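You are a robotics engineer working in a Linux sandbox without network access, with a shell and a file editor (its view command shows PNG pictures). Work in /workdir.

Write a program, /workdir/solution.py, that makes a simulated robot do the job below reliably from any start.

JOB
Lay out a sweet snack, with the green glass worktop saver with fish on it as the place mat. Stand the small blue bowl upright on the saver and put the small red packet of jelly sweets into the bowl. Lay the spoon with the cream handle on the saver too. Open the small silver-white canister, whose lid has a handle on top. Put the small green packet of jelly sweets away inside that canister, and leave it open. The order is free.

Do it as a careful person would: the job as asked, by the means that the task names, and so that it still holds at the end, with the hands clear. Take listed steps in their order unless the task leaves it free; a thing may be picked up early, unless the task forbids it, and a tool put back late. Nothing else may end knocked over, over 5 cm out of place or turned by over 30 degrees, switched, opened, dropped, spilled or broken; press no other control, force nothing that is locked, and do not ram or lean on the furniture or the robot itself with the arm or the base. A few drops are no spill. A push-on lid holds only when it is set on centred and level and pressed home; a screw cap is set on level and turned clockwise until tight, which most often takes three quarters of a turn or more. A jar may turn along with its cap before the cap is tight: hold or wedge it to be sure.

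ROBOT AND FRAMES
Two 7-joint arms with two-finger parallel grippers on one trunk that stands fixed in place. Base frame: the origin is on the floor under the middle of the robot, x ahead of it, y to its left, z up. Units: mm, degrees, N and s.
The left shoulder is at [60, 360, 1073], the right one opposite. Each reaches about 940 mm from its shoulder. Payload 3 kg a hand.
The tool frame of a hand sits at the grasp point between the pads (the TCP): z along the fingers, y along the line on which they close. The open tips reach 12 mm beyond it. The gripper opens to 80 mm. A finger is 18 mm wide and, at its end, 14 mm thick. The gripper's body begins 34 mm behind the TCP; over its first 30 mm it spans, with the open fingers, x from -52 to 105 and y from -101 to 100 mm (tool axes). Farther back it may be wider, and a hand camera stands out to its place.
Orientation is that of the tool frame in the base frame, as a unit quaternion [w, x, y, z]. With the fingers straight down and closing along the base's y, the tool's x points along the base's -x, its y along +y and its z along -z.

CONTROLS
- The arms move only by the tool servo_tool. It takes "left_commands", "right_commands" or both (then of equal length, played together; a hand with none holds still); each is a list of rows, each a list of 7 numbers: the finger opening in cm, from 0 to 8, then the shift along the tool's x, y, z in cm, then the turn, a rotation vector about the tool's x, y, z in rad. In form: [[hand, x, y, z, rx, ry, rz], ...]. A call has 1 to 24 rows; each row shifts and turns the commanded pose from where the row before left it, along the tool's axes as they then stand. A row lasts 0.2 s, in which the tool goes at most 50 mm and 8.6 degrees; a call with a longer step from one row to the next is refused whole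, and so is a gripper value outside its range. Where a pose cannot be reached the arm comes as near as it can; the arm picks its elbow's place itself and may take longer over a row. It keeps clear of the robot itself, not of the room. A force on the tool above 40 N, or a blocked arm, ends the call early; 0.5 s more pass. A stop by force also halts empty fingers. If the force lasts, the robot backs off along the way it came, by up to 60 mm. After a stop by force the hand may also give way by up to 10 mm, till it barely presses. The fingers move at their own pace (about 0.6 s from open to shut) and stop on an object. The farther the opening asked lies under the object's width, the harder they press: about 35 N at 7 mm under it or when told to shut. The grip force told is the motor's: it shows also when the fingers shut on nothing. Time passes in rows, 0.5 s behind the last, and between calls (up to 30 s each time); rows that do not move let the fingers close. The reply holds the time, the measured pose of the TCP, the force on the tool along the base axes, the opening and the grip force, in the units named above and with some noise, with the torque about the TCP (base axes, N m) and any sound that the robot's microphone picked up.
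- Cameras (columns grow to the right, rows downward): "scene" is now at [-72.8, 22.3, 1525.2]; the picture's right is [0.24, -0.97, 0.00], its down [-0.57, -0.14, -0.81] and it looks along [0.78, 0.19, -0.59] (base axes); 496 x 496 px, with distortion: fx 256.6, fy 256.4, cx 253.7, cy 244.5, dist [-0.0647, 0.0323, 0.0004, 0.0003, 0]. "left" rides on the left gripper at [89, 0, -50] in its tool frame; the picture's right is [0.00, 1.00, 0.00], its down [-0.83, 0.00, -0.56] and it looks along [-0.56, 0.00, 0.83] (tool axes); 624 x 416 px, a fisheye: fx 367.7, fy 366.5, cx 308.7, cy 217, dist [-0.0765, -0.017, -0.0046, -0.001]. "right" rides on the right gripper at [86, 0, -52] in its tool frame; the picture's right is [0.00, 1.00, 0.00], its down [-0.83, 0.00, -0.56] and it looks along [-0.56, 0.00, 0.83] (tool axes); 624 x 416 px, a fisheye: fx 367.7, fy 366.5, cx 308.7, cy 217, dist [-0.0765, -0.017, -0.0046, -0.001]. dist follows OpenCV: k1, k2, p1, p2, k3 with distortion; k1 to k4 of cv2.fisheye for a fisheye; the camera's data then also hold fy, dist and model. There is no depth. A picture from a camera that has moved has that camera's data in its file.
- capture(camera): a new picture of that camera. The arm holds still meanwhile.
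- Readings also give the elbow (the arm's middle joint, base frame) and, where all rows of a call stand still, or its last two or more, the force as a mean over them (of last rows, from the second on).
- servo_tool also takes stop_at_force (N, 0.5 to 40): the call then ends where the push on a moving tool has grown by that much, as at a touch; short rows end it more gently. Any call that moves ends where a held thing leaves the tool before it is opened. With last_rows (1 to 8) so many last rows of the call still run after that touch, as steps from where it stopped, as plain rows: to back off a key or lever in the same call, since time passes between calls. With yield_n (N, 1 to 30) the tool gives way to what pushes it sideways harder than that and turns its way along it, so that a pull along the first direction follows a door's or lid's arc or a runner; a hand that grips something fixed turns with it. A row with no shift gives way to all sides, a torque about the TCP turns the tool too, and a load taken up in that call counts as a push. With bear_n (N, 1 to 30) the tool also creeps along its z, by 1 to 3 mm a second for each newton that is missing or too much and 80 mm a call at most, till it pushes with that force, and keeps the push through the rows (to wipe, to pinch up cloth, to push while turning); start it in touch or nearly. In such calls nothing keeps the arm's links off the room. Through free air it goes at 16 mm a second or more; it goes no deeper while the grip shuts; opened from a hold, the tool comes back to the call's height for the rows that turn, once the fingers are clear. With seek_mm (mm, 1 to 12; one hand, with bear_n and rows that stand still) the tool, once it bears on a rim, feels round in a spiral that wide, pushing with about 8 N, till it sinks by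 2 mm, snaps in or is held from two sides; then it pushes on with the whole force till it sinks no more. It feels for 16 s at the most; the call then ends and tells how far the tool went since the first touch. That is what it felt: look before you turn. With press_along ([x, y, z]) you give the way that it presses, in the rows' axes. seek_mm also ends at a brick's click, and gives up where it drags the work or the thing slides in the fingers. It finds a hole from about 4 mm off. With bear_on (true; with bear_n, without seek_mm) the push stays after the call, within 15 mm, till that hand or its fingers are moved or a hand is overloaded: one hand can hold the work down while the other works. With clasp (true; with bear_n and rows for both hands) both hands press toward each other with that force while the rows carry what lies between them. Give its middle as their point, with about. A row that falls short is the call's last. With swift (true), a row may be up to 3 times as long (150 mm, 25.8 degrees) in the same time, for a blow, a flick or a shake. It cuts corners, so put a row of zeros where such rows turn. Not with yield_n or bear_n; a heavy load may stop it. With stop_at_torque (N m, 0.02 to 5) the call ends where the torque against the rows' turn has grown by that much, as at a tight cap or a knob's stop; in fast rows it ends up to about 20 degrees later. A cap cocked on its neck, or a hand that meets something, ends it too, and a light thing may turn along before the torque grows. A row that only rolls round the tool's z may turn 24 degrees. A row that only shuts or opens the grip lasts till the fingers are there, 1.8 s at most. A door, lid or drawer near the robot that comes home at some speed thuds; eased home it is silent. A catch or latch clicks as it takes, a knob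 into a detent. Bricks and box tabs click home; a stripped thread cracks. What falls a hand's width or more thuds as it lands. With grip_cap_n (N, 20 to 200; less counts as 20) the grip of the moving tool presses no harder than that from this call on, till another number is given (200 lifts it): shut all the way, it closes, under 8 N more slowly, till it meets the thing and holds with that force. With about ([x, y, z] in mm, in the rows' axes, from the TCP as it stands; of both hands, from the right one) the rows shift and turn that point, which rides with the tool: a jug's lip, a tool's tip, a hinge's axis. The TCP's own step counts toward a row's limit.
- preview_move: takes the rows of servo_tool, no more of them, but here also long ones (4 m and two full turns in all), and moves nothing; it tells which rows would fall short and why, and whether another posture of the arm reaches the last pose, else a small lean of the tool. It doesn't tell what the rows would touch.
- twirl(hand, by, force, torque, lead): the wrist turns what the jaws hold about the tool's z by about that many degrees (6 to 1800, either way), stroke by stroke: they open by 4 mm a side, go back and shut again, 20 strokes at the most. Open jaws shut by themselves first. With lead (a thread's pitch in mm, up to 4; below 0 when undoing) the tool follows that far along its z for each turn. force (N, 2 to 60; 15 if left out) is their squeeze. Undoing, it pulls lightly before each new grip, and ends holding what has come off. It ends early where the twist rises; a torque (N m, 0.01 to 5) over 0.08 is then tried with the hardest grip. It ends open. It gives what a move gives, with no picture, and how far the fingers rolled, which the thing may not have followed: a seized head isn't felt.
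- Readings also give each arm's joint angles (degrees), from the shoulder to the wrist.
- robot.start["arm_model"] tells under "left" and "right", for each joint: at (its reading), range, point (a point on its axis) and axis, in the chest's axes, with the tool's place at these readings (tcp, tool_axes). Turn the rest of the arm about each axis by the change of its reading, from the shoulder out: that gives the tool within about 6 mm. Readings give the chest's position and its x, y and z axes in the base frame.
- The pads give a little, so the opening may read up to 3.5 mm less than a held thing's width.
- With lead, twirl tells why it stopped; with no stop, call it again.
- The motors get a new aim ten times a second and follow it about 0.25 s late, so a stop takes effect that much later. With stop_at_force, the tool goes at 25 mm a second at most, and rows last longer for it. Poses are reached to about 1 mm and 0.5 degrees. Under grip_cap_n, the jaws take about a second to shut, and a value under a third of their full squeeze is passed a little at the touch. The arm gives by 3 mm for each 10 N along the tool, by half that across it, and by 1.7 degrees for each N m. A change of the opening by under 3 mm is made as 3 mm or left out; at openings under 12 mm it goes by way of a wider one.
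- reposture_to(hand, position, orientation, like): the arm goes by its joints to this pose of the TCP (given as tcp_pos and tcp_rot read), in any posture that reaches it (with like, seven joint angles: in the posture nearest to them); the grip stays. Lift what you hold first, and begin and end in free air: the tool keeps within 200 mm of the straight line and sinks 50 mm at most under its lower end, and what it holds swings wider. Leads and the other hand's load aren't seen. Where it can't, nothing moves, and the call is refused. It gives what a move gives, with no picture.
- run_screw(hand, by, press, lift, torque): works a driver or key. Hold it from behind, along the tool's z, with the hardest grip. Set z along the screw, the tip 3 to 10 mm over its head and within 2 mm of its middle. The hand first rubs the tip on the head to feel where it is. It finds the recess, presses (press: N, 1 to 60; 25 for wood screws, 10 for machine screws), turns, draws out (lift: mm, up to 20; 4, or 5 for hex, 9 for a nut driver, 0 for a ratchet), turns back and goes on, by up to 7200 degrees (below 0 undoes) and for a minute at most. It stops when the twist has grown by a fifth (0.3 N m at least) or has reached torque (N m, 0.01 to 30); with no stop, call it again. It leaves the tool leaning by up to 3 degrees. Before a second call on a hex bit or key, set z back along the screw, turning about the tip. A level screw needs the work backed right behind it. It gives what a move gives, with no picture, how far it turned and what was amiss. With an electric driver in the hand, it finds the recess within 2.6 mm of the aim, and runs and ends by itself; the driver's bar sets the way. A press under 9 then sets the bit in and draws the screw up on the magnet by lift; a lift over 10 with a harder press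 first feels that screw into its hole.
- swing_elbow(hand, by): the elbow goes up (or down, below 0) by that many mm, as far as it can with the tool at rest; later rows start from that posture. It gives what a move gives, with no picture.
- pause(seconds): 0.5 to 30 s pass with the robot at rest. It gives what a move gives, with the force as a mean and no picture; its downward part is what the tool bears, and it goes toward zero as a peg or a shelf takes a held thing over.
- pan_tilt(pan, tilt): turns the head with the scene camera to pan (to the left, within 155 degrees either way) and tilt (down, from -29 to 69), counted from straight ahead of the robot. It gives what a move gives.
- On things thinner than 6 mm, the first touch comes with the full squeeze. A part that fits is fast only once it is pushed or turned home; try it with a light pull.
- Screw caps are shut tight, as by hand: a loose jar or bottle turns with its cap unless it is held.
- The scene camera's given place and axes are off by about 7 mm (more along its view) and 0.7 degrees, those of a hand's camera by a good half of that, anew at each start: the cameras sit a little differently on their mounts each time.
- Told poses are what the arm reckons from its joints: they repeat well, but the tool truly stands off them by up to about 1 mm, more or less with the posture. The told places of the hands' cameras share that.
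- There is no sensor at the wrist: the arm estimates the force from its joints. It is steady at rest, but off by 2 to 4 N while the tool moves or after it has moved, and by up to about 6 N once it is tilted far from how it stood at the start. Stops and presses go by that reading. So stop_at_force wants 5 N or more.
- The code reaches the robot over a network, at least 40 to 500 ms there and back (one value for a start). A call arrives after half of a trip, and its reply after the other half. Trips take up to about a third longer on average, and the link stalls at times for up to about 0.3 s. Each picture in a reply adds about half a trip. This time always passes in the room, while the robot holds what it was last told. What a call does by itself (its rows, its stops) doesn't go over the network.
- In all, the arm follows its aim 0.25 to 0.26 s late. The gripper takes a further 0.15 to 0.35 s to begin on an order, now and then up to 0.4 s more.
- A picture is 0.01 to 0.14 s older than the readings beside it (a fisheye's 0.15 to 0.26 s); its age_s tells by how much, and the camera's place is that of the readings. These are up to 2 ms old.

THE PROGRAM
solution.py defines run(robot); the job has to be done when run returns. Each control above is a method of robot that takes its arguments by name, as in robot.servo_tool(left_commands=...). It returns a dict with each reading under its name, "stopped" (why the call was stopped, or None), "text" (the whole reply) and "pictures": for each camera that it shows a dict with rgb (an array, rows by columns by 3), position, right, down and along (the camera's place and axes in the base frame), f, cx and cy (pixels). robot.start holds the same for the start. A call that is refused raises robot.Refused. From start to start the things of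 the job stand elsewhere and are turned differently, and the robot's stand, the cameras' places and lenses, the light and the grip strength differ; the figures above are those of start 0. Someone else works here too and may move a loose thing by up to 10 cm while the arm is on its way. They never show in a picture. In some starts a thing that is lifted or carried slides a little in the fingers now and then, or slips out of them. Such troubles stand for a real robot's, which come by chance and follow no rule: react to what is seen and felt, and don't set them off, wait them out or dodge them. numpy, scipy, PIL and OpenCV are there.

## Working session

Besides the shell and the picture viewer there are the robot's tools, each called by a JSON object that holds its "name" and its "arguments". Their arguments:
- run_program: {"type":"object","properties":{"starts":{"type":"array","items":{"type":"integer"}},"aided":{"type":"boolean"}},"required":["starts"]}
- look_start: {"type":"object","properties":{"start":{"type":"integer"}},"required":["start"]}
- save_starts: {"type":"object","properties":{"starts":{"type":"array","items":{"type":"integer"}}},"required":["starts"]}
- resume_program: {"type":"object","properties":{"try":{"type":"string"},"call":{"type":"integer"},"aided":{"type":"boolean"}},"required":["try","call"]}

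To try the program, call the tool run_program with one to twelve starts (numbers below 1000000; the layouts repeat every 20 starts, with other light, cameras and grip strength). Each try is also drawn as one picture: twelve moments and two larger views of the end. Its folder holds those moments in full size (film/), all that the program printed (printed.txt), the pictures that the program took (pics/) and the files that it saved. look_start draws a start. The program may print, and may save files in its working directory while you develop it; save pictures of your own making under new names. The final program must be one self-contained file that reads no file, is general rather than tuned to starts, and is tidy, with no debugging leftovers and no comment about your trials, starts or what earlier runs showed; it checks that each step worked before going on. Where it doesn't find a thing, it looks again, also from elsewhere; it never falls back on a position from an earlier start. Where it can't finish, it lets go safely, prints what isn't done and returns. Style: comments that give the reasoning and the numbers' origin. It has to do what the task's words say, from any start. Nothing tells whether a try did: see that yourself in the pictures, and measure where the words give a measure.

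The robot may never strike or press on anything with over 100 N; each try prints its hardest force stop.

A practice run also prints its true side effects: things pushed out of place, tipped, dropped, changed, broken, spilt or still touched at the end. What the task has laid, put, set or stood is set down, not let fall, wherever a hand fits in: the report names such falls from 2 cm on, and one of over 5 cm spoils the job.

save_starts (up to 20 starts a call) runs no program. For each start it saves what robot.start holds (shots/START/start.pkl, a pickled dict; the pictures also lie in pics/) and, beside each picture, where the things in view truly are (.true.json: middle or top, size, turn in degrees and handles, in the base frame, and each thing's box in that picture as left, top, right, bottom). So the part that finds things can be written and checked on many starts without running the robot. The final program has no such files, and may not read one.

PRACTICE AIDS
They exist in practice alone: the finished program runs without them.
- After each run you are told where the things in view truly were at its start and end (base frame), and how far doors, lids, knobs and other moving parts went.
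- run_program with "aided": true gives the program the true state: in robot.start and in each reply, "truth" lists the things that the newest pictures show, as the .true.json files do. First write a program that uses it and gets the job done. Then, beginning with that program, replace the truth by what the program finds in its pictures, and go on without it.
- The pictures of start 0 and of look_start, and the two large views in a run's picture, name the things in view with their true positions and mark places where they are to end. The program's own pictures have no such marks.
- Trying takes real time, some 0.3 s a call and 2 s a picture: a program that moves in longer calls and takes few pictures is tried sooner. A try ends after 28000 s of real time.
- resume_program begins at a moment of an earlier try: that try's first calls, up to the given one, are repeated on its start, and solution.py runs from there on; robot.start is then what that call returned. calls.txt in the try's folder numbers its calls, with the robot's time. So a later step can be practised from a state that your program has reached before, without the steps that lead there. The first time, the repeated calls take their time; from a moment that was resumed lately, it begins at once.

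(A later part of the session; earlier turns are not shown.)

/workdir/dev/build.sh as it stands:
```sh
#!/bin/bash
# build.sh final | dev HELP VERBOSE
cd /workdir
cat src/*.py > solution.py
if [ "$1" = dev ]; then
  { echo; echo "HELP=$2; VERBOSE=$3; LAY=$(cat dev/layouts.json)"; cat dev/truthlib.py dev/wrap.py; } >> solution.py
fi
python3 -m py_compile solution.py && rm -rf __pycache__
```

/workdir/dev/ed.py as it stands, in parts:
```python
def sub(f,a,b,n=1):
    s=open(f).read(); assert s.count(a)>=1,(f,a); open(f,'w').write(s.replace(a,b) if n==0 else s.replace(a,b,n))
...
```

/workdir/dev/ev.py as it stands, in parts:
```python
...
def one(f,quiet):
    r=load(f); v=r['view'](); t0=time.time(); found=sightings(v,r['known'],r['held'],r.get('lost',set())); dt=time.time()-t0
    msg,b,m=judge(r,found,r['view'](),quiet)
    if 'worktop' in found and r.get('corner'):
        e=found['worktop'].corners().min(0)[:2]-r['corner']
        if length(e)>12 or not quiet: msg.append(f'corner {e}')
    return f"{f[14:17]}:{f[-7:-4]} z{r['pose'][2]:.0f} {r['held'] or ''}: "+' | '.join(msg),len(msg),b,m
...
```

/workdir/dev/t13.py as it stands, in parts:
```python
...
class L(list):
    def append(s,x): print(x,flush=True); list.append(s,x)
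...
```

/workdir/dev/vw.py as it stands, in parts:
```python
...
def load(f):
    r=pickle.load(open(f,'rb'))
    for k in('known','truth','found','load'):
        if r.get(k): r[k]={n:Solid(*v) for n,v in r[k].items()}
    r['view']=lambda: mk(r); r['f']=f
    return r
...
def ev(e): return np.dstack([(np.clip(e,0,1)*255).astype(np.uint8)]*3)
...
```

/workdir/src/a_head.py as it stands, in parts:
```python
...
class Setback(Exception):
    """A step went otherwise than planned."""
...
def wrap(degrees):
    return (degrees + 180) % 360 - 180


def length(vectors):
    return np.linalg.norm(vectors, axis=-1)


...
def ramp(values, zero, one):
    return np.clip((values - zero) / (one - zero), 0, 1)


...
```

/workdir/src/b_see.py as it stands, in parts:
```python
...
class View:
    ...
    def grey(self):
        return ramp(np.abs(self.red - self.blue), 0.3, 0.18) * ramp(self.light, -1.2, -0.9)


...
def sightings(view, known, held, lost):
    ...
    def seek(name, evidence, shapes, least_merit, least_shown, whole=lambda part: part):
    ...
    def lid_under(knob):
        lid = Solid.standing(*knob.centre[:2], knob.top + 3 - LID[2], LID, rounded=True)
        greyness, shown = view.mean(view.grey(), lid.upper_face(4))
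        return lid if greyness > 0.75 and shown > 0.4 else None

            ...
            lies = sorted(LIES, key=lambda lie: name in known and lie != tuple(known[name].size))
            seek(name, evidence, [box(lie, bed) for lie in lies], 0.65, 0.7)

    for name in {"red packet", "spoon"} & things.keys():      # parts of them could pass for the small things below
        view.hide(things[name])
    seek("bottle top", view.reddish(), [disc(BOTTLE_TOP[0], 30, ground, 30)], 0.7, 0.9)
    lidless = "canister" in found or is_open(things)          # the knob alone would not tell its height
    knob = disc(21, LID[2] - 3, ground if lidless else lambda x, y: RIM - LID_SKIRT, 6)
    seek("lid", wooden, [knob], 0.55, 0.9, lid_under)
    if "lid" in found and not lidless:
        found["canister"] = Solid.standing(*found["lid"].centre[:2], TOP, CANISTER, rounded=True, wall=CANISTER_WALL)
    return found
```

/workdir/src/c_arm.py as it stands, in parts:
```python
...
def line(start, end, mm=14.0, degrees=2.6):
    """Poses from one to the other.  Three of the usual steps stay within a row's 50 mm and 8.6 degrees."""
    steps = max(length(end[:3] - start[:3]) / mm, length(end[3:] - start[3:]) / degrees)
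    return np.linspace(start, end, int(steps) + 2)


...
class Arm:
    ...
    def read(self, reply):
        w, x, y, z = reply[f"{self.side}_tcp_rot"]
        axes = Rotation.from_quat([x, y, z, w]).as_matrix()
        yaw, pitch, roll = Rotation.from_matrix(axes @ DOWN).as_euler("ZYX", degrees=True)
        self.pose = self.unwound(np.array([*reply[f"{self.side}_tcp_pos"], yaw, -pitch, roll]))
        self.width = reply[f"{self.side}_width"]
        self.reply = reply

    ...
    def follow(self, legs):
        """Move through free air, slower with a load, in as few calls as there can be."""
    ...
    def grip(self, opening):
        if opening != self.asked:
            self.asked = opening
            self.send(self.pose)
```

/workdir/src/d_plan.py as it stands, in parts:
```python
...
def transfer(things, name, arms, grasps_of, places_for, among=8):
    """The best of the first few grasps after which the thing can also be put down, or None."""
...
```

```bash
cd /workdir; cat src/c_arm.py src/d_plan.py
```

```text
# ---------------------------------------------------------------- moving

def line(start, end, mm=14.0, degrees=2.6):
    """Poses from one to the other.  Three of the usual steps stay within a row's 50 mm and 8.6 degrees."""
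    steps = max(length(end[:3] - start[:3]) / mm, length(end[3:] - start[3:]) / degrees)
    return np.linspace(start, end, int(steps) + 2)


def eased(leg, pace):
    """One pose for each row along a leg, at up to `pace` of its steps, starting and ending slowly."""
    rows, speeds = 0, np.zeros(0)
    while speeds.sum() * pace < len(leg) - 1:
        rows += 1
        speeds = np.minimum(np.arange(1, rows + 1), np.arange(rows, 0, -1)).clip(max=3) / 3
    if rows > 24:
        return eased(leg[:len(leg) // 2 + 1], pace) + eased(leg[len(leg) // 2:], pace)
    at = speeds.cumsum() / speeds.sum() * (len(leg) - 1)
    return [np.column_stack([np.interp(at, np.arange(len(leg)), column) for column in leg.T])]


class Arm:
    """One arm: what it can reach, what it holds, and the calls that move it."""
    UPPER, FORE = 326.6, 392.8        # shoulder to elbow and elbow to wrist, from the arm model
    NECK, OFFSET = 207.0, 88.0        # the wrist lies so far behind the TCP, and so far off its axis
    LIMB = 58.0                       # radius of the balls that stand for wrist and forearm

    def __init__(self, robot, side):
        start = robot.start
        self.robot, self.side = robot, side
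        self.sign = 1 if side == "left" else -1
        self.shoulder = np.add(start["chest position"], start["arm_model"][side]["point"][0])
        self.read(start)
        self.asked = 80.0             # the opening it is told to have
        self.holding = self.load = None       # name of what it holds, and that solid in the tool frame
        self.camera_shift = mounting_error(start["pictures"][side], self.pose, self.width)

    def read(self, reply):
        w, x, y, z = reply[f"{self.side}_tcp_rot"]
        axes = Rotation.from_quat([x, y, z, w]).as_matrix()
        yaw, pitch, roll = Rotation.from_matrix(axes @ DOWN).as_euler("ZYX", degrees=True)
        self.pose = self.unwound(np.array([*reply[f"{self.side}_tcp_pos"], yaw, -pitch, roll]))
        self.width = reply[f"{self.side}_width"]
        self.reply = reply

    def wrist(self, poses):
        """Place of the wrist and the direction in which it stands off the tool's axis."""
        along = tool_axes(poses)[..., 2]
        neck = poses[..., :3] - self.NECK * along
        home = self.shoulder - neck
        off = unit(home - along * (home * along).sum(-1, keepdims=True))
        return neck + self.OFFSET * off, off

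    def twist(self, poses):
        """Angle of the last joint, counted from where the camera faces outward: -29 to 299."""
        off = np.einsum("...i,...ij->...j", self.wrist(poses)[1], tool_axes(poses))
        return (self.sign * (180 + heading(off)) + 45) % 360 - 45

    def unwound(self, poses):
        """The same poses with their yaw counted as the last joint turns, for it cannot go round."""
        out = np.array(poses, float)
        about = heading(out[..., :3] - self.shoulder) + self.sign * self.twist(out)
        out[..., 3] = about + wrap(out[..., 3] - about)
        return out

    def strain(self, poses):
        """0 for easy poses and 1 shortly before the elbow or a wrist joint is at its end."""
        span = self.wrist(poses)[0] - self.shoulder
        stretch = length(span)        # 719 with the elbow straight
        slant = np.clip((self.FORE ** 2 + stretch ** 2 - self.UPPER ** 2) / (2 * self.FORE * stretch), -1, 1)
        aim = (unit(span) * tool_axes(poses)[..., 2]).sum(-1)
        bend = np.degrees(np.arccos(aim) - np.arccos(slant)) - 12.1       # sixth joint: -33 at the least
        twist = self.twist(poses)
        return np.maximum.reduce([(stretch - 660) / 52, (400 - stretch) / 65, (5 - bend) / 25,
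                                  (10 - twist) / 27, (twist - 260) / 27, 0 * twist])

    def drawn_in(self, poses):
        """Poses that are too far for the arm, drawn level toward the shoulder."""
        out = np.array(poses, float)
        for _ in range(3):
            span = self.wrist(out)[0] - self.shoulder
            out[..., :2] -= unit(span[..., :2]) * np.maximum(length(span) - 713, 0)[..., None]
        return out

    def limbs(self, poses):
        """Middles of balls round wrist and forearm, which is taken to hang as low as it can."""
        along = tool_axes(poses)[..., 2]
        wrist, off = self.wrist(poses)
        across, home = np.cross(along, off), unit(self.shoulder - wrist)
        return np.stack([poses[..., :3] - back * along for back in (155, 205, 240)]
                        + [wrist + up * home + side * across for up in (0, 80, 160, 240) for side in (-50, 0, 50)], -2)

    def skin(self):
        return np.vstack([hand_skin(round(self.width))] + ([self.load.skin()] if self.holding else []))

    def send(self, poses, **options):
        """One row for each pose.  Tells whether the call was stopped."""
        chain = np.vstack([self.pose, poses])
        axes = tool_axes(chain)
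        shifts = np.einsum("ni,nij->nj", np.diff(chain[:, :3], axis=0), axes[:-1]) / 10
        turns = Rotation.from_matrix(np.swapaxes(axes[:-1], 1, 2) @ axes[1:]).as_rotvec()
        rows = np.column_stack([np.full(len(shifts), self.asked / 10), shifts, turns])
        try:
            reply = self.robot.servo_tool(**{f"{self.side}_commands": rows.tolist()}, **options)
        except self.robot.Refused as refusal:
            raise Setback(f"a move was refused ({refusal})") from refusal
        self.read(reply)
        # The thinnest thing that it holds is the bowl's wall, which reads as 3.5 to 6.5 mm.
        if self.holding and (self.width < 1 or "left the tool" in (reply["stopped"] or "")):
            lost, self.holding = self.holding, None
            raise Setback(f"the {lost} slipped out of the {self.side} hand")
        return bool(reply["stopped"])

    def miss(self, poses):
        """How far the tool is from poses; a degree counts as 2 mm, its effect at the shell's ends."""
        return length(poses[..., :3] - self.pose[:3]) + 2 * length(wrap(poses[..., 3:] - self.pose[3:]))

    def follow(self, legs):
        """Move through free air, slower with a load, in as few calls as there can be."""
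        calls = []
        for part in (part for leg in legs for part in eased(leg, 2 if self.holding else 3)):
            if calls and len(calls[-1]) + len(part) <= 24:
                part = np.vstack([calls.pop(), part])
            calls.append(part)
        for poses in calls:
            if self.send(poses) or self.miss(poses[-1]) > 12:
                raise Setback(f"the {self.side} arm did not get where it was sent")

    def feel(self, goal, step=5.0, force=6.0):
        """Creep to a pose, by `step` mm a row.  Tells whether it touched something before."""
        while True:
            poses = line(self.pose, goal, step)[1:]
            if self.send(poses[:24], stop_at_force=force):
                return True
            if len(poses) <= 24:
                return False
            if self.miss(poses[23]) > 12:
                raise Setback(f"the {self.side} arm did not get where it was sent")

    def unwind(self):
        """With the upper arm upright, the first and third joints can wind up against each other."""
        position, orientation, joints = (self.reply[f"{self.side}_{key}"] for key in ("tcp_pos", "tcp_rot", "joint angles"))
        if max(abs(joints[0]), abs(joints[2])) > 70:
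            with suppress(self.robot.Refused):    # it can work on as it is, with a little less reach
                self.read(self.robot.reposture_to(hand=self.side, position=position, orientation=orientation,
                                                  like=[0, 0, 0, *joints[3:]]))

    def grip(self, opening):
        if opening != self.asked:
            self.asked = opening
            self.send(self.pose)


# ---------------------------------------------------------------- planning

Grasps = namedtuple("Grasps", "poses costs width opening")
Places = namedtuple("Places", "hovers poses costs vessel")
Move = namedtuple("Move", "cost arm hover pose")

HOVER = 90.0          # so far behind a grasp, the hand's camera has the thing in its middle
POISED = 50.0         # within this of that pose, its picture is exact enough to grasp by
RETREAT = 70.0        # draws the fingers clear of anything they have let go
GROUND = ("worktop", "counter", "saver")


def gaps(obstacles, arm, poses, skin):
    """Clearance of each obstacle from the arm and the points on its tool, at each pose."""
    points, limbs = carried(skin, poses), arm.limbs(poses)
    out = []
    for solid in obstacles.values():
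        gap = solid.distance(limbs).min(-1) - arm.LIMB
        near = solid.distance(poses[..., :3]) < length(skin).max() + 40
        if near.any():
            gap[near] = np.minimum(gap[near], solid.distance(points[near]).min(-1))
        out.append(gap)
    return np.stack(out, -1)


def ranked(obstacles, arm, hovers, poses, costs, close, stages, loaded=False):
    """The moves that are in reach and clear, best first.

    Each stage is (from, to, points on the tool).  The ground and the thing named by `close` may
    come within 1.5 mm.  The rest is known less well: it must stay 7 mm off and should stay 25.
    A move that is under way may use up a reserve, or a closer look would often overturn it.
    """
    near = np.array([name in GROUND or name == close for name in obstacles])
    ends = [shifted(poses, up=25)] + [end for stage in stages for end in stage[:2]]
    strain = np.max([arm.strain(end) for end in ends], 0)
    hovers, poses = arm.unwound(hovers), arm.unwound(poses)
    under_way = (arm.miss(hovers) < POISED) | loaded
    # Less turning is better, and a move that the hand is already poised for is worth keeping.
    costs = costs + 25 * strain ** 2 + 0.04 * length(hovers[:, 3:] - arm.pose[3:]) + 15 * np.tanh(arm.miss(hovers) / 60)
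    lowest = carried(np.vstack([part.corners() for part in HAND_PARTS]), poses)[..., 2].min(1)
    order = np.argsort(costs)
    order = order[((strain < 0.94 + 0.14 * under_way) & (lowest > TOP + 1.5))[order]]
    waiting = []
    while len(order):
        batch, order = order[:12], order[12:]
        gap = np.min([gaps(obstacles, arm, np.linspace(start[batch], end[batch], 4), skin).min(0)
                      for start, end, skin in stages], 0)
        for i, tight, wide in zip(batch, gap[:, near].min(1), gap[:, ~near].min(1)):
            if tight > 1.5 and wide > 7 - 3 * under_way[i]:
                heapq.heappush(waiting, (costs[i] + 1.5 * max(25 - wide, 0) + 3 * max(5 - tight, 0), i))
        while waiting and (not len(order) or waiting[0][0] <= costs[order[0]]):
            cost, i = heapq.heappop(waiting)
            yield Move(cost, arm, hovers[i], poses[i])


def leaves_freely(obstacles, arm, leg, skin):
    """Whether a leg that starts in a tight spot touches nothing on its way out."""
    gap = gaps(obstacles, arm, leg, skin)
    return (gap >= np.minimum(gap[0] - 1.5, 1.5)).all()


def pickings(things, name, arm, grasps):
    hovers = shifted(grasps.poses, back=HOVER)
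    # The outlines of lid and spoon are wider than knob and handle, and would seem in their own way.
    obstacles = without(things, name) if name in ("lid", "spoon") else things
    stages = [(hovers, grasps.poses, hand_skin(grasps.opening))]
    return ranked(obstacles, arm, hovers, grasps.poses, grasps.costs, name, stages)


def release_opening(width, places):
    """In a vessel the fingers have room to open by just 4 mm a side."""
    return min(round(width) + (8 if places.vessel else 26), 80)


def placings(others, arm, load, width, places):
    hand = hand_skin(release_opening(width, places))
    stages = [(places.hovers, shifted(places.poses, up=4), np.vstack([hand, load.skin()])),
              (shifted(places.poses, up=2), shifted(places.poses, back=RETREAT), hand)]
    return ranked(others, arm, places.hovers, places.poses, places.costs, places.vessel, stages, load is arm.load)


def as_held(thing, pose):
    """The thing in the tool frame, once the closing jaws have turned it square and centred it."""
    load = thing.moved(thing.centre, turn(2, wrap(4 * (pose[3] - thing.yaw)) / 4) @ thing.axes).into(pose)
    if thing.wall is None:
        load.centre[1] = 0
    return load


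def transfer(things, name, arms, grasps_of, places_for, among=8):
    """The best of the first few grasps after which the thing can also be put down, or None."""
    grasps, others = grasps_of(things[name]), without(things, name)
    picks = heapq.merge(*(pickings(things, name, arm, grasps) for arm in arms), key=lambda move: move.cost)
    puts = {}

    def whole_cost(pick):
        arm, load = pick.arm, as_held(things[name], pick.pose)
        hold = (arm, *(load.centre / 4).round(), *(10 * load.axes[:, 2]).round())     # many grasps hold it alike
        if hold not in puts and len(puts) < 40:
            puts[hold] = next(placings(others, arm, load, grasps.width, places_for(others, load)), None)
        lift = arm.drawn_in(line(pick.pose, shifted(pick.pose, up=160)))
        if puts.get(hold) and leaves_freely(others, arm, lift, np.vstack([hand_skin(round(grasps.width)), load.skin()])):
            return pick.cost + puts[hold].cost
        return None

    priced = ((whole_cost(pick), pick) for pick in islice(picks, 150))
    feasible = islice((pair for pair in priced if pair[0] is not None), among)
    return min(feasible, key=lambda pair: pair[0], default=(None, None))[1]


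def route(things, arm, goal):
    """Legs of the lowest clear way to a pose: up, across and down.  Low, so that a slip is harmless."""
    goal = arm.unwound(goal)
    obstacles, skin = without(things, arm.holding), arm.skin()
    margin = np.array([12 if name in GROUND else 18 for name in obstacles])
    for height in np.arange(min(arm.pose[2], goal[2]), 1330, 12):
        ends = [shifted(end, up=max(height - end[2], 0)) for end in (arm.pose, goal)]
        rise, cross, sink = (arm.drawn_in(line(a, b)) for a, b in zip([arm.pose, *ends], [*ends, goal]))
        clear = not obstacles or ((gaps(obstacles, arm, cross, skin) > margin).all()
                                  and all(leaves_freely(obstacles, arm, leg, skin) for leg in (rise, sink[::-1])))
        if clear and arm.strain(cross).max() < 1.4:
            return [leg for leg in (rise, cross, sink) if length(leg[-1] - leg[0]) > 0.1]
    raise Setback(f"there is no clear way for the {arm.side} arm")


# Grasps.  Their costs are in mm of clearance that one would give up for a handier grasp.

def pinches(points, yaw, tilt, floor):
    """Poses at these points, raised where a fingertip's edge would come within 2 mm of the floor."""
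    lean = np.radians(tilt)
    height = np.maximum(points[:, 2], floor + 2 + 12 * np.cos(lean) + 9 * np.abs(np.sin(lean)))
    return np.column_stack([points[:, :2], height, yaw, tilt, 0 * yaw])


def spoon_grasps(spoon):
    """By the handle, best near the middle of the spoon, where it balances."""
    out, flip, skew, tilt = grid((22, 36, 50, 64), (0, 180), (0, -12, 12), (0, 12, 24, 36, 48, -12))
    points = spoon.centre - out[:, None] * spoon.axes[:, 0]
    poses = pinches(points, spoon.yaw + flip + skew, tilt, spoon.foot)
    return Grasps(poses, 0.5 * out + abs(skew) + 0.4 * abs(tilt) + 6 * (tilt < 0), HANDLE[1], 30)


def bowl_grasps(bowl):
    """By the near rim, 9 mm down, with the pads as slanted as the wall so that it stays level."""
    side, flip = grid(np.arange(-70, 71, 7), (-1, 1))
    points = bowl.centre - 69 * toward(side) + (0, 0, BOWL[2] / 2 - 9)
    poses = np.column_stack([points, side + 90 * flip, 0 * side, -BOWL_FLARE * flip])
    return Grasps(poses, 0.15 * abs(side), 6.5, 36)


def lid_grasps(lid):
    yaw, tilt = grid(np.arange(0, 360, 10), (0, 10, 20, 28, 35, 42))
    points = lid.centre - 3 * np.sin(np.radians(tilt))[:, None] * toward(yaw)     # the pads' middle is 3 mm ahead
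    return Grasps(pinches(points, yaw, tilt, lid.foot + LID_DOME), 0.4 * tilt, 20.0, 50)


def packet_grasps(packet, width, tilts, slides, depth):
    """Across the given width, `depth` under the top and slid toward the hand's back.

    Skewed grasps get past a neighbour, and the closing jaws turn the packet square.
    """
    ahead = packet.yaw + (90 if packet.size[0] == width else 0)
    slide, flip, skew, tilt = grid(slides, (0, 180), (0, -8, 8, -16, 16, -22, 22), tilts)
    points = packet.centre - slide[:, None] * toward(ahead + flip) + (0, 0, packet.size[2] / 2 - depth)
    poses = pinches(points, ahead + flip + skew, tilt, packet.foot)
    costs = 0.4 * abs(slide - slides[0]) + 1.5 * abs(skew) + 0.5 * abs(tilt - tilts[0]) + 6 * (tilt < 0)
    return Grasps(poses, costs, width, min(round(width) + 30, 80))


def broad(packet):
    """The greatest width that fits the jaws, as the packet lies."""
    return PACKET[1] if PACKET[1] in packet.size[:2] else PACKET[2]


def level_grasps(packet):
    return packet_grasps(packet, broad(packet), (0, 12, 24, 36, 48, -12), (0, 10, -10, 20, -20, 30, -30), 9)


def tipping_grasps(packet):
    """Tilted by about 45 degrees, so that the hand is tilted no more than that after a quarter turn."""
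    return packet_grasps(packet, broad(packet), (45, 40, 50), (20, 26, 14), 12)


def top_grasps(packet):
    """An upright packet by its thin side and just under its top, to reach deep into the canister."""
    return packet_grasps(packet, PACKET[2], (0, 8, 16, 22, 28, 34, 40), (0, 8), 3)


def presses(thing):
    """Poses with the lowest edge of the shut fingertips on the back of a packet or a handle."""
    leans = np.array([(0, 0), (10, 0), (-10, 0), (20, 0), (0, 10), (0, -10), (0, 18), (0, -18)])
    spots = (-25, -40, -55) if thing.size[0] == SPOON[0] else (0, -15, 15)
    spot, yaw, lean = grid(spots, np.arange(0, 360, 15), range(len(leans)))
    poses = np.column_stack([np.zeros((len(yaw), 3)), yaw, leans[lean.astype(int)]])
    tips = carried(np.column_stack(grid((-9, 9), (-15, 15), [12])), poses)
    lowest = tips[..., 2:] < tips[..., 2:].min(1, keepdims=True) + 0.1
    poses[:, :3] = thing.centre + spot[:, None] * thing.axes[:, 0] - (tips * lowest).sum(1) / lowest.sum(1)
    poses[:, 2] += thing.size[2] / 2 + 2
    return poses, 0.4 * abs(spot - spots[0]) + length(poses[:, 4:])


def sliding(things, name, arms, grasps_of):
    """How to slide a hemmed-in thing to where it can be grasped: the move and the shift, or None."""
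    thing, skin = things[name], things[name].skin()
    around = [solid for key, solid in things.items() if key != name and solid.top > thing.foot + 1]
    way, reach = grid(np.arange(0, 360, 20), (35, 60, 90, 120))
    shifts = reach[:, None] * toward(way)
    paths = skin + np.linspace(0 * shifts, shifts, 7)[:, :, None]
    clear = things["worktop"].inset(paths[-1]).min(1) > 15
    for solid in around:
        gap = solid.distance(paths).min(-1)
        clear &= (gap > np.minimum(gap[0] - 0.5, 12)).all(0)
    room = np.min([solid.distance(thing.centre + shifts + (0, 0, 30)) for solid in around], 0)
    order = np.argsort(0.4 * reach - np.minimum(room, 125))
    poses, costs = presses(thing)
    hovers, shut = shifted(poses, back=HOVER), hand_skin(0)
    for shift in shifts[order[clear[order]]][:12]:
        after = {**things, name: thing.moved(thing.centre + shift, thing.axes)}
        if any(next(pickings(after, name, arm, grasps_of(after[name])), None) for arm in arms):
            stages = [(hovers, poses, shut), (poses, poses + (*shift, 0, 0, 0), shut)]
            moves = [next(ranked(things, arm, hovers, poses, costs, name, stages), None) for arm in arms]
            if any(moves):
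                return min(filter(None, moves), key=lambda move: move.cost), shift
    return None


# Places for a load, which is given in the tool frame.

def poses_over(load, spots, yaw, lean=0.0):
    """Poses that hold the load level, but for `lean`, with its foot on each spot."""
    x, y, z = load.axes[:, 2]
    poses = np.zeros((len(spots), 6))
    poses[:, 3], poses[:, 4], poses[:, 5] = yaw, np.degrees(np.arcsin(x)) + lean, np.degrees(np.arctan2(-y, -z))
    corners = carried(load.corners(), poses)
    poses[:, :3] = spots - np.column_stack([corners[..., :2].mean(1), corners[..., 2].min(1)])
    return poses


def on_saver(things, load, home):
    """Well inside the saver's edge and near `home` (in the saver's axes); long things square with it."""
    saver = things["saver"]
    x, y, yaw = grid(np.arange(-60, 61, 20), np.arange(-120, 161, 20), np.arange(0, 360, 15))
    spots = saver.centre + np.column_stack([x, y, 0 * x + SAVER[2] / 2]) @ saver.axes.T
    poses = poses_over(load, spots, saver.yaw + yaw)
    costs = 0.25 * np.hypot(x - home[0], y - home[1])
    if not load.rounded:
        askew = np.abs(wrap(heading(tool_axes(poses) @ load.axes[:, 0]) - saver.yaw))
        costs += 0.3 * np.minimum(askew, 180 - askew) + 0.06 * askew
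    inside = saver.inset(carried(load.corners(), poses)).min(1) > 22
    return Places(shifted(poses[inside], up=25), poses[inside], costs[inside], None)


def in_bowl(things, load):
    bowl = things["bowl"]
    yaw, = grid(np.arange(0, 360, 10))
    spots = np.tile([*bowl.centre[:2], bowl.foot + BOWL_SEAT + 3], (len(yaw), 1))
    poses = poses_over(load, spots, yaw)
    return Places(shifted(poses, up=BOWL[2] - BOWL_SEAT + 20), poses, 0 * yaw, "bowl")


def in_canister(things, load):
    """As deep as the hand's shell lets it go, for that is wider than the mouth.

    Where the canister is far off, the packet goes in leaning: the more tilt, the more reach.
    """
    canister = things["canister"]
    yaw, ahead, lean, spare = grid(np.arange(0, 360, 10), (0, -5, 5, 10), (0, 7, 14), (0, 4, 9))
    spots = canister.centre + ahead[:, None] * toward(yaw)
    spots[:, 2] = RIM + 20
    hovers, poses = poses_over(load, spots, yaw, lean), poses_over(load, spots, yaw)
    poses[:, 2] -= carried(SHELL.corners(), poses)[..., 2].min(1) - (RIM + 3 + spare)
    return Places(hovers, poses, 0.3 * abs(ahead) + 0.5 * lean + 2 * spare, "canister")


def aside(things, load):
    """On the worktop, clear of its edges and its things, and toward its front middle.

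    A packet is only set down for a while, so it may go on the saver as well.
    """
    near, right, _ = things["worktop"].corners().min(0)
    x, y, yaw = grid(near + np.arange(50, 380, 22), right + np.arange(50, 560, 22), np.arange(0, 360, 20))
    spots = np.column_stack([x, y, 0 * x + TOP])
    raised = (things["saver"].inset(spots) > 0) & (not load.rounded)
    spots[:, 2] += SAVER[2] * raised
    poses = poses_over(load, spots, yaw)
    outline = carried(load.corners(), poses)
    on_saver, off_saver = things["saver"].inset(outline).min(1) > 0, things["saver"].inset(outline).max(1) < -10
    free = np.where(raised, on_saver, off_saver) & (things["worktop"].inset(outline).min(1) > 18)
    room = np.min([-solid.inset(spots) for name, solid in things.items() if name not in GROUND and solid.foot < RIM], 0)
    free &= room > load.size[:2].min() / 2 + 12
    costs = 0.08 * np.hypot(x - near - 130, y - right - 230) + 0.3 * np.maximum(120 - room, 0) + 10 * raised
    return Places(shifted(poses[free], up=25), poses[free], costs[free], None)


def tipped_aside(things, load):
    """The same, on that end of the load which points away from the hand."""
    return aside(things, load.footed(turn(1, 90) @ load.axes[:, 2]))
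```

```bash
cd /workdir; cat src/e_job.py; cat dev/ed.py; cat dev/ev.py
```

```text
# ---------------------------------------------------------------- the job

Goal = namedtuple("Goal", "words needs met step")

# Tilted by 42 degrees and 370 mm up, above all that stands there, a hand's camera sees the
# worktop from its front edge to its back row.  These are places for it, by x and y.
LOOKOUTS = ((630, -90), (660, 280), (700, 60), (580, -230), (690, 430), (570, 140), (700, -140))
PARKED = (520, 470)


def lookout(arm, x, y):
    """The camera side faces outward, a little toward the middle of the last joint's range."""
    return np.array([x, y, TOP + 370, heading(np.array([x, y]) - arm.shoulder[:2]) / 2 + 12 * arm.sign, 42, 0])


class Job:
    def __init__(self, robot):
        self.robot = robot
        self.arms = [Arm(robot, "left"), Arm(robot, "right")]
        self.active = self.arms[1]
        self.things = {}
        self.ranges = {}              # from how far each thing's place was measured
        self.fresh = set()            # things seen since there was last a reason to doubt their place
        self.lost = set()             # things that are not where they were last seen
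        self.laid = set()             # things that a hand set down, as opposed to those it lost
        self.steps = 0
        self.goals = (
            Goal("lay the spoon on the saver", ("saver", "spoon"), partial(self.lies_on_saver, "spoon"), self.lay_spoon),
            Goal("stand the bowl on the saver", ("saver", "bowl"), partial(self.lies_on_saver, "bowl"), self.stand_bowl),
            Goal("put the red packet into the bowl", ("bowl", "red packet"),
                 partial(self.is_in, "red packet", "bowl"), self.serve_red),
            Goal("put the green packet into the canister", ("green packet",),
                 partial(self.is_in, "green packet", "canister"), self.store_green),
            Goal("open the canister", (), partial(is_open, self.things), self.open_canister))

    # Looking

    def look(self, arm):
        """Bring the things up to date from a new picture.  Gives those that it shows."""
        picture = self.robot.capture(camera=arm.side)["pictures"][arm.side]
        view = View(picture, arm.pose, arm.width, arm.camera_shift)
        if arm.holding:
            view.hide(arm.load.out_of(arm.pose))
        found = sightings(view, self.things, arm.holding, self.lost)
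        for name, solid in found.items():
            distance = length(solid.centre - view.eye)
            # A view from farther off is less exact, by about 2 % of its range, so it only tells of moves.
            if distance < 1.2 * self.ranges.get(name, np.inf) or apart(solid, self.things[name]) > 6 + distance / 50:
                self.things[name], self.ranges[name] = solid, distance
        if "canister" in found and "lid" not in found and not is_open(self.things):
            del self.things["lid"]    # the mouth shows, so the lid is elsewhere
            self.ranges.pop("lid", None)
        self.fresh.update(found)
        self.lost -= self.fresh
        return found

    def look_from(self, x, y):
        """With the hand that is at work, unless the place is well over on the other's side."""
        arm = self.active if self.active.sign * y > -130 else self.other(self.active)
        self.travel(arm, arm.drawn_in(lookout(arm, x, y)))
        arm.unwind()
        self.look(arm)

    def locate(self, name):
        """Make sure of where a thing is: look over its last place, then from every lookout."""
        if name in self.things and name not in self.fresh:
            x, y, _ = self.things[name].centre
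            self.look_from(np.clip(x - 50, 600, 700), y)
        for x, y in LOOKOUTS:
            if name not in self.fresh:
                self.lost.add(name)
                self.look_from(x, y)
        if name not in self.fresh:
            raise Impasse(f"the {name} is nowhere to be seen")

    def forget(self, name):
        """A thing is about to be touched, after which only a new picture can tell its place."""
        del self.ranges[name]
        self.fresh.discard(name)
        self.laid.discard(name)

    # Moving things

    def other(self, arm):
        return self.arms[arm is self.arms[0]]

    def park(self, arm):
        pose = lookout(arm, PARKED[0], arm.sign * PARKED[1])
        if arm.miss(pose) > 30:
            arm.follow(route(self.things, arm, pose))

    def travel(self, arm, goal):
        self.park(self.other(arm))
        self.active = arm
        arm.follow(route(self.things, arm, goal))

    def take(self, name, grasps_of, places_for):
        """Grasp a thing so that it can go to one of the places.  Gives the arm, or None if none can."""
        plan = transfer(self.things, name, self.arms, grasps_of, places_for)
        if plan is None:
            return None
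        size, grasps = self.things[name].size, grasps_of(self.things[name])
        for _ in range(4):            # it may have been moved while the hand was on its way
            arm = plan.arm
            self.travel(arm, plan.hover)
            arm.grip(grasps.opening)
            self.fresh.discard(name)
            self.look(arm)
            self.locate(name)
            plan = (self.things[name].size == size).all() and transfer(self.things, name, self.arms, grasps_of, places_for)
            if not plan:
                raise Setback(f"the {name} lies otherwise than it seemed")
            if plan.arm is arm and arm.miss(plan.hover) < POISED:
                break
        else:
            raise Setback(f"the {name} keeps changing its place")

        self.forget(name)
        arm.follow([line(arm.pose, shifted(plan.pose, back=HOVER / 2))])
        if arm.feel(plan.pose):
            arm.feel(plan.pose, step=2.0, force=8.0)       # a stop by noise does not come twice
        if arm.miss(plan.pose) < 7:
            arm.grip(0)
            if -5 < arm.width - grasps.width < 3.5 + grasps.width / 20:     # a packet may still sit askew
                arm.holding, arm.load = name, as_held(self.things[name], arm.pose)
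                return arm
        arm.grip(grasps.opening)
        arm.follow([line(arm.pose, plan.hover)])
        raise Setback(f"the {arm.side} hand did not get hold of the {name}")

    def choose_place(self, arm, places_for, suits):
        """The best place for the load; one that `suits` the next step goes before the others."""
        others = without(self.things, arm.holding)
        places = places_for(others, arm.load)
        tried, enough = [], time.process_time() + 20
        for plan in islice(placings(others, arm, arm.load, arm.width, places), 600):
            if tried and time.process_time() > enough:
                break
            if all(length(plan.pose - other.pose) > 35 for other in tried):
                if suits({**others, arm.holding: arm.load.out_of(plan.pose).footed(UP)}):
                    return plan, places
                tried.append(plan)
        if not tried:
            raise Setback(f"there is no room for the {arm.holding}")
        return tried[0], places

    def put(self, arm, places_for, suits=bool):
        name = arm.holding
        plan, places = self.choose_place(arm, places_for, suits)
        for _ in range(4):            # the place may have changed on the way, and so may the hold
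            self.travel(arm, plan.hover)
            seen = self.look(arm)
            for back, up in ((70, 30), (110, 120)):       # from here the load hides less of the vessel
                if places.vessel and places.vessel not in seen:
                    self.travel(arm, arm.drawn_in(plan.hover + (*(up * UP - back * toward(plan.hover[3])), 0, 0, 0)))
                    seen = self.look(arm)
            if places.vessel and places.vessel not in seen:
                self.fresh.discard(places.vessel)
                raise Setback(f"the {places.vessel} is no longer there")
            aimed = plan.hover
            plan, places = self.choose_place(arm, places_for, suits)
            if length(plan.hover[:2] - aimed[:2]) < 35:
                break
        else:
            raise Setback(f"the place for the {name} keeps changing")

        arm.follow([line(arm.pose, plan.hover)] if arm.miss(plan.hover) < 40 else route(self.things, arm, plan.hover))
        if places.vessel == "canister":       # the packet cannot be lowered till it touches
            goal, step, slack = plan.pose, 5.0, 8
        else:
            goal, step, slack = shifted(plan.pose, up=-14), 2.5, 20
        if arm.feel(goal, step, 5.0) and arm.pose[2] > plan.pose[2] + 5:
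            arm.feel(goal, 2.0, 8.0)
        if arm.pose[2] > plan.pose[2] + slack:
            arm.follow([line(arm.pose, plan.hover)])
            raise Setback(f"the {name} met something on its way down")
        self.let_go(arm, release_opening(arm.width, places))

    def let_go(self, arm, opening):
        self.laid.add(arm.holding)
        self.things[arm.holding], arm.holding = arm.load.out_of(arm.pose).footed(UP), None
        arm.grip(opening)
        clear = shifted(arm.pose, back=RETREAT)
        arm.feel(shifted(arm.pose, back=25), force=10.0)
        arm.follow([line(arm.pose, clear)])

    def move(self, name, grasps_of, places_for, suits=bool):
        arm = self.take(name, grasps_of, places_for)
        if arm:
            self.put(arm, places_for, suits)
        return bool(arm)

    def bring(self, name, grasps_of, places_for, suits=bool):
        """Move a thing to its place or, where no hand can do that at once, to where one can."""
        handier = self.allows(name, grasps_of, places_for)
        any_grasps = level_grasps if name in PACKETS else grasps_of
        if self.move(name, grasps_of, places_for, suits):
            return
        if not self.move(name, any_grasps, aside, handier):
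            self.slide_out(name, any_grasps)
        elif not handier(self.things):
            raise Impasse(f"there is no handy place for the {name}")

    def allows(self, name, grasps_of, places_for, gone=None):
        """A test of whether an arrangement of things allows that move, once `gone` is out of the way."""
        return lambda things: transfer(without(things, gone), name, self.arms, grasps_of, places_for, 1) is not None

    def slide_out(self, name, grasps_of):
        """Draw a low thing away from its neighbours with the shut fingertips on its back."""
        plan = self.things[name].size[2] < 35 and sliding(self.things, name, self.arms, grasps_of)
        if not plan:
            raise Impasse(f"no hand can get at the {name}")
        arm = plan[0].arm
        self.travel(arm, plan[0].hover)
        arm.grip(0)
        self.fresh.discard(name)
        self.look(arm)
        plan = name in self.fresh and sliding(self.things, name, [arm], grasps_of)
        if not plan or arm.miss(plan[0].hover) > POISED:
            raise Setback(f"the {name} lies otherwise than it seemed")
        move, shift = plan
        self.forget(name)
        arm.follow([line(arm.pose, shifted(move.pose, back=25))])
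        if arm.feel(shifted(move.pose, up=-8), 2.5, 5.0) and arm.miss(move.pose) < 8:
            down = -tool_axes(arm.pose)[2]
            arm.send(line(arm.pose, arm.pose + (*shift, 0, 0, 0), 6.0), bear_n=8, press_along=down.tolist())
        arm.follow([line(arm.pose, shifted(arm.pose, back=40))])

    def free_hands(self):
        """After a setback, set down what is still held: on a free spot, or else on what is below."""
        for arm in self.arms:
            for step in (lambda: self.put(arm, aside),
                         lambda: arm.feel(shifted(arm.pose, up=TOP - arm.pose[2])),
                         lambda: self.let_go(arm, min(arm.width + 8, 80))):
                if arm.holding:
                    with suppress(Setback):
                        step()

    # The goals and the steps toward them

    def lies_on_saver(self, name):
        return name in self.laid and self.things["saver"].inset(self.things[name].corners()).min() > 2

    def is_in(self, name, vessel):
        return apart(self.things[name], self.things[vessel]) < 35 and self.things[name].centre[2] < self.things[vessel].top

    def lay_spoon(self):
        """First of all, since beside the bowl there would be little room for the hand."""
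        self.bring("spoon", spoon_grasps, partial(on_saver, home=(0, 100)))

    def stand_bowl(self):
        self.bring("bowl", bowl_grasps, partial(on_saver, home=(-20, -60)))

    def serve_red(self):
        if not self.lies_on_saver("bowl"):        # once filled, it has no room inside for a finger
            raise Impasse("the bowl is not yet in its place")
        if self.things["red packet"].size[2] == PACKET[0]:        # on its end it would stick out
            self.bring("red packet", tipping_grasps, tipped_aside)
        else:
            self.bring("red packet", level_grasps, in_bowl)

    def store_green(self):
        """Lying flat, the packet is as wide as the mouth, so it is first stood on its end."""
        if self.things["green packet"].size[2] < PACKET[0]:
            self.bring("green packet", tipping_grasps, tipped_aside, self.allows("green packet", top_grasps, in_canister, "lid"))
        elif not is_open(self.things):
            self.open_canister(self.allows("green packet", top_grasps, in_canister))
        else:
            self.bring("green packet", top_grasps, in_canister)

    def open_canister(self, suits=bool):
        try:
            self.bring("lid", lid_grasps, aside, suits)
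        finally:
            self.fresh.discard("canister")

    def work_at(self, goal):
        """Step toward a goal until a picture shows it met, or until it has failed too often."""
        for _ in range(10):
            try:
                for name in ("worktop", "canister", *goal.needs):     # the canister is tall enough to be hit
                    self.locate(name)
                if goal.met():
                    return True
                self.steps += 1
                goal.step()
            except Setback as setback:
                print(f"Setback: {setback}.")
                self.free_hands()
                if isinstance(setback, Impasse):
                    break
        return False

    def do(self):
        """Gives the goals that are not met."""
        for x, y in LOOKOUTS[:2]:     # between them they show whatever could be in the way
            with suppress(Setback):
                self.look_from(x, y)
        for _ in range(4):            # done only when a fresh look at everything finds nothing to do
            self.steps = 0
            unmet = [goal for goal in self.goals if not self.work_at(goal)]
            if not self.steps:
                break
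            self.fresh &= {"worktop"}
        for arm in self.arms:
            with suppress(Setback):   # the hands are clear even where they are
                self.park(arm)
        return unmet


def run(robot):
    unmet = Job(robot).do()
    for goal in unmet:
        print(f"Not done: {goal.words}.")
    if not unmet:
        print("The snack is laid out and the green packet is in the open canister.")
def sub(f,a,b,n=1):
    s=open(f).read(); assert s.count(a)>=1,(f,a); open(f,'w').write(s.replace(a,b) if n==0 else s.replace(a,b,n))
def between(f,a,b,new):
    s=open(f).read(); i=s.index(a); j=s.index(b,i); open(f,'w').write(s[:i]+new+s[j:])
H,S,A,P,J=[f'/workdir/src/{x}.py' for x in('a_head','b_see','c_arm','d_plan','e_job')]
exec(open('/workdir/dev/vw.py').read().split("if __name__")[0])
NAMES=('saver','bowl','spoon','red packet','green packet','lid','canister','bottle top','jar')
def judge(r,found,v,quiet=False):
    th=r['truth'] or {}; msg=[]; nbad=nmiss=0
    for n in NAMES:
        f,t=found.get(n),th.get(n)
        if n==r['held']: continue
        if f is not None and t is not None:
            e=f.centre-t.centre; ey=0 if f.rounded else wrap(f.yaw-t.yaw) if n=='spoon' else wrap(2*(f.yaw-t.yaw))/2
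            bad=length(e)>14 or (abs(ey)>12 and f.size[2]<80) or (f.size!=t.size).any()
            if n in PACKETS and f.rounded: bad=length(e[:2])>35
            nbad+=bad
            if n in PACKETS and f.size[2]>80 and (f.size==t.size).all(): ey=0
            if bad or not quiet or (n in PACKETS and not f.rounded and length(e)>6): msg.append(f"{n[:5]}{'!!' if bad else ''} {e[0]:.0f},{e[1]:.0f}"+(f",z{e[2]:.0f}" if abs(e[2])>2 else '')+('' if f.rounded else f" {ey:.0f}d"))
        elif f is not None:
            k=r['known'].get(n); odd=k is not None and apart(f,k)>25
            if odd or not quiet: msg.append(f"{n[:5]}{'??' if odd else ''} at {f.centre.round().astype(int)}")
        elif t is not None:
            sh=v.mean(v.light,t)[1] if (t.centre-v.eye)@v.axes[:,2]>0 else 0
            if sh>0.8 and not(n=='lid' and 0): msg.append(f"[{n[:5]} missed {sh:.1f}]"); nmiss+=1
    return msg,nbad,nmiss
def one(f,quiet):
    r=load(f); v=r['view'](); t0=time.time(); found=sightings(v,r['known'],r['held'],r.get('lost',set())); dt=time.time()-t0
    msg,b,m=judge(r,found,r['view'](),quiet)
    if 'worktop' in found and r.get('corner'):
        e=found['worktop'].corners().min(0)[:2]-r['corner']
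        if length(e)>12 or not quiet: msg.append(f'corner {e}')
    return f"{f[14:17]}:{f[-7:-4]} z{r['pose'][2]:.0f} {r['held'] or ''}: "+' | '.join(msg),len(msg),b,m
if __name__=='__main__':
    from multiprocessing import Pool
    quiet='-q' in sys.argv; fs=[]
    for a in sys.argv[1:]:
        if a=='-q': continue
        fs+= [path(a)] if ':' in a else sorted(glob.glob(f'/workdir/runs/{int(a):03d}_*/view*.pkl'))
    B=Mi=0
    with Pool(2) as p:
        for s,n,b,m in p.imap(partial(one,quiet=quiet),fs):
            B+=b; Mi+=m
            if n: print(s)
    print('views',len(fs),'bad',B,'missed',Mi)
```

```bash
cd /workdir; cp -r src old/src_1305; cat > /tmp/e.py <<'EOF'
exec(open('/workdir/dev/ed.py').read())
sub(S,'return ramp(np.abs(self.red - self.blue), 0.3, 0.18) * ramp(self.light, -1.2, -0.9)','return ramp(np.abs(self.red - self.blue), 0.42, 0.28) * ramp(self.light, -1.4, -1.0)')
sub(S,'greyness > 0.75 and shown','greyness > 0.62 and shown')
sub(S,'seek("lid", wooden, [knob], 0.55, 0.9, lid_under)','seek("lid", wooden, [knob], 0.68, 0.9, lid_under)')
sub(P,'''def presses(thing):''','''def varied(grasps_of, failed, thing):
    """The same grasps, dearer where like one that came to nothing: glare may mislead from that side."""
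    grasps = grasps_of(thing)
    alike = ((length(grasps.poses[:, :3] - pose[:3]) < 40) & (length(wrap(grasps.poses[:, 3:] - pose[3:])) < 20)
             for pose in failed)
    return grasps._replace(costs=grasps.costs + 20 * sum(alike))


def presses(thing):''')
sub(J,'''        self.steps = 0
        self.goals''','''        self.failed = []              # poses at which a grasp came to nothing
        self.steps = 0
        self.goals''')
sub(J,'''        plan = transfer(self.things, name, self.arms, grasps_of, places_for)
        if plan is None:''','''        grasps_of = partial(varied, grasps_of, self.failed)
        plan = transfer(self.things, name, self.arms, grasps_of, places_for)
        if plan is None:''')
sub(J,'''        arm.grip(grasps.opening)
        arm.follow([line(arm.pose, plan.hover)])
        raise Setback(f"the {arm.side} hand did''','''        self.failed.append(plan.pose)
        arm.grip(grasps.opening)
        arm.follow([line(arm.pose, plan.hover)])
        raise Setback(f"the {arm.side} hand did''')
EOF
python3 /tmp/e.py && dev/build.sh final && time python3 dev/ev.py 10 11 -q 2>&1 | grep -E "lid|canis|views|!!|\?\?" | tail -70
```

```text
010:019 z1280 : [canis missed 0.8]
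010:040 z1280 : [canis missed 1.0]
010:007 z1278 : [saver missed 1.0] | [bowl missed 1.0] | [green missed 1.0] | [lid missed 0.8] | [canis missed 1.0] | [bottl missed 1.0]
010:057 z1280 : green!! 4,15 -0d
010:082 z1280 : green!! 5,15 0d
010:108 z977 lid: [bottl missed 0.8]
010:007 z1282 : [red p missed 1.0] | [lid missed 1.0] | [canis missed 1.0]
010:021 z1280 : [red p missed 1.0] | [lid missed 1.0] | [canis missed 1.0]
010:053 z1280 : [red p missed 1.0] | [lid missed 1.0] | [canis missed 1.0]
010:095 z1281 : spoon!! -66,-23 -178d
011:007 z1279 : [red p missed 1.0] | [lid missed 1.0] | [canis missed 1.0]
011:007 z1280 : [saver missed 0.9] | [bowl missed 1.0] | [green missed 1.0] | [lid missed 1.0] | [canis missed 1.0] | [bottl missed 1.0]
011:011 z1279 : [saver missed 0.9] | [bowl missed 1.0] | [green missed 1.0] | [lid missed 1.0] | [canis missed 1.0] | [bottl missed 1.0]
011:013 z1279 : [bowl missed 1.0] | [spoon missed 1.0] | [red p missed 1.0] | [green missed 1.0] | [lid missed 1.0] | [canis missed 1.0] | [bottl missed 1.0]
011:026 z1280 : red p 4,-5 1d | [canis missed 0.9]
011:099 z991 green packet: [canis missed 0.9]
011:154 z1150 green packet: bowl!! 10,-12
011:043 z1020 : green!! -5,19 -20d
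011:007 z1281 : [saver missed 0.9] | [bowl missed 1.0] | [red p missed 1.0] | [green missed 0.9] | [lid missed 1.0] | [canis missed 1.0] | [bottl missed 1.0]
011:027 z1279 : [red p missed 1.0] | green!! -8,-12 20d | [lid missed 1.0] | [canis missed 1.0]
011:030 z1041 : jar?? at [1005  178  985]
011:043 z1280 : [red p missed 1.0] | green -1,9 2d | [lid missed 1.0] | [canis missed 1.0]
011:083 z998 green packet: bottl!! 24,25,z-6
011:007 z1280 : [red p missed 1.0] | [lid missed 1.0] | [canis missed 1.0]
011:023 z1280 : [red p missed 1.0] | [lid missed 1.0] | [canis missed 1.0]
011:038 z1280 : [red p missed 1.0] | green 4,8 -1d | [lid missed 0.9] | [canis missed 1.0]
views 492 bad 7 missed 190
real	2m23.689s
user	4m39.080s
sys	0m4.874s
```

```bash
cd /workdir; cat dev/vw.py | head -60; cat dev/t8.py; ls runs | tail -30
```

```text
import pickle,glob,sys,json,time
import numpy as np
exec(''.join(open(f).read() for f in sorted(glob.glob('/workdir/src/*.py'))))
sys.path.insert(0,'/workdir/dev'); from mont import mont
np.set_printoptions(suppress=True,linewidth=200,legacy='1.25',precision=2)
def load(f):
    r=pickle.load(open(f,'rb'))
    for k in('known','truth','found','load'):
        if r.get(k): r[k]={n:Solid(*v) for n,v in r[k].items()}
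    r['view']=lambda: mk(r); r['f']=f
    return r
def mk(r):
    v=View(r['pic'],r['pose'],r['width'],r['shift'])
    if r['held']: v.hide(r['load']['l'].out_of(r['pose']))
    return v
def rgb(v):
    g=v.light+5.18; im=np.exp(np.dstack([g+v.red,g,g+v.blue]))-8
    im=np.clip(im,0,255); im[~v.valid]=im[~v.valid]*0.4+(60,0,60)
    return np.ascontiguousarray(im.astype(np.uint8))
def wire(im,v,s,col):
    if (s.centre-v.eye)@v.axes[:,2]>0: cv2.polylines(im,[cv2.convexHull(v.pixels(s.corners()).round().astype(np.int32))],True,col,1)
def ev(e): return np.dstack([(np.clip(e,0,1)*255).astype(np.uint8)]*3)
def path(a):
    if a.endswith('.pkl'): return a
    run,n=a.split(':'); return glob.glob(f'/workdir/runs/{int(run):03d}_*/view{int(n):03d}.pkl')[0]
if __name__=='__main__':
    ims=[]
    for a in sys.argv[3:]:
        r=load(path(a)); im=r['pic']['rgb'].copy(); cv2.putText(im,a,(5,20),0,0.6,(255,255,0),2); ims.append(im)
    mont(ims,'/workdir/v/a.png',int(sys.argv[1]),float(sys.argv[2]))
exec(open('/workdir/dev/vw.py').read().split("if __name__")[0])
ims=[]
for arg in sys.argv[1:]:
    a,*es=arg.split(',')
    r=load(path(a)); v=r['view'](); im=rgb(v); f=sightings(r['view'](),r['known'],r['held'],r.get('lost',set()))
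    for n,s in (r['truth'] or {}).items(): wire(im,v,s,(255,255,0))
    for n,s in f.items():
        if n not in fixtures(0,0): wire(im,v,s,(255,0,255))
    cv2.putText(im,a,(5,20),0,0.6,(255,255,0),2)
    ims+=[im[:520]]+[ev(getattr(v,e)()*v.valid)[:520] for e in es]
mont(ims,'/workdir/v/a.png',min(len(ims),2 if len(ims)<7 else 3),1 if len(ims)<7 else 0.8)
002_start7
003_start0
004_start0
005_start0
006_start0
008_start0
009_start14
009_start3
009_start7
010_start11
010_start15
010_start17
010_start3
010_start6
010_start8
011_start21
011_start22
011_start24
011_start25
011_start27
011_start28
011_start29
011_start30
011_start32
011_start33
011_start34
011_start36
103_start3
107_start7
114_start14
```

```bash
cd /workdir; python3 dev/ev.py 11 -q 2>&1 | head -0; python3 - <<'EOF'
exec(open('/workdir/dev/ev.py').read().split("if __name__=='__main__':\n    from")[0])
for f in sorted(glob.glob('/workdir/runs/011_*/view00*.pkl'))+sorted(glob.glob('/workdir/runs/011_*/view0[1-4]*.pkl')):
    r=load(f)
    if r['pose'][2]<1270: continue
    s=one(f,True)[0]
    if 'lid missed' in s: print(f,s, r['truth']['lid'].centre.round(), r['pose'].round(), 'worktop' in r['known'])
EOF
```

```text
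/workdir/runs/011_start22/view007.pkl 011:007 z1279 : [red p missed 1.0] | [lid missed 1.0] | [canis missed 1.0] [ 826.   -1. 1053.] [ 660.  280. 1279.    8.   42.    0.] True
/workdir/runs/011_start25/view007.pkl 011:007 z1280 : [saver missed 0.9] | [bowl missed 1.0] | [green missed 1.0] | [lid missed 1.0] | [canis missed 1.0] | [bottl missed 1.0] [ 899.  -62. 1053.] [ 660.  280. 1280.    8.   42.    0.] False
/workdir/runs/011_start29/view007.pkl 011:007 z1281 : [saver missed 0.9] | [bowl missed 1.0] | [red p missed 1.0] | [green missed 0.9] | [lid missed 1.0] | [canis missed 1.0] | [bottl missed 1.0] [ 762.   39. 1053.] [ 660.  280. 1281.    9.   42.   -0.] False
/workdir/runs/011_start34/view007.pkl 011:007 z1280 : [red p missed 1.0] | [lid missed 1.0] | [canis missed 1.0] [ 804.    6. 1053.] [ 661.  281. 1280.    8.   42.    0.] True
/workdir/runs/011_start25/view011.pkl 011:011 z1279 : [saver missed 0.9] | [bowl missed 1.0] | [green missed 1.0] | [lid missed 1.0] | [canis missed 1.0] | [bottl missed 1.0] [ 899.  -62. 1053.] [ 660.  280. 1279.    8.   42.   -1.] False
/workdir/runs/011_start25/view013.pkl 011:013 z1279 : [bowl missed 1.0] | [spoon missed 1.0] | [red p missed 1.0] | [green missed 1.0] | [lid missed 1.0] | [canis missed 1.0] | [bottl missed 1.0] [ 899.  -62. 1053.] [ 702.   61. 1279.   -1.   42.    0.] False
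/workdir/runs/011_start29/view027.pkl 011:027 z1279 : [red p missed 1.0] | green!! -8,-12 20d | [lid missed 1.0] | [canis missed 1.0] [ 762.   39. 1053.] [ 657.  280. 1279.    9.   42.   -1.] True
/workdir/runs/011_start29/view043.pkl 011:043 z1280 : [red p missed 1.0] | green -1,9 2d | [lid missed 1.0] | [canis missed 1.0] [ 762.   39. 1053.] [ 599.  256. 1280.    7.   42.    0.] True
/workdir/runs/011_start34/view023.pkl 011:023 z1280 : [red p missed 1.0] | [lid missed 1.0] | [canis missed 1.0] [ 804.    6. 1053.] [ 642.  202. 1280.    5.   42.   -0.] True
/workdir/runs/011_start34/view038.pkl 011:038 z1280 : [red p missed 1.0] | green 4,8 -1d | [lid missed 0.9] | [canis missed 1.0] [ 804.    6. 1053.] [ 662.  361. 1280.   12.   42.    0.] True
```

```bash
cd /workdir; python3 dev/t8.py runs/011_start22/view007.pkl,wooden runs/011_start34/view007.pkl,wooden runs/011_start29/view043.pkl,wooden
```

```text
(no output)
```

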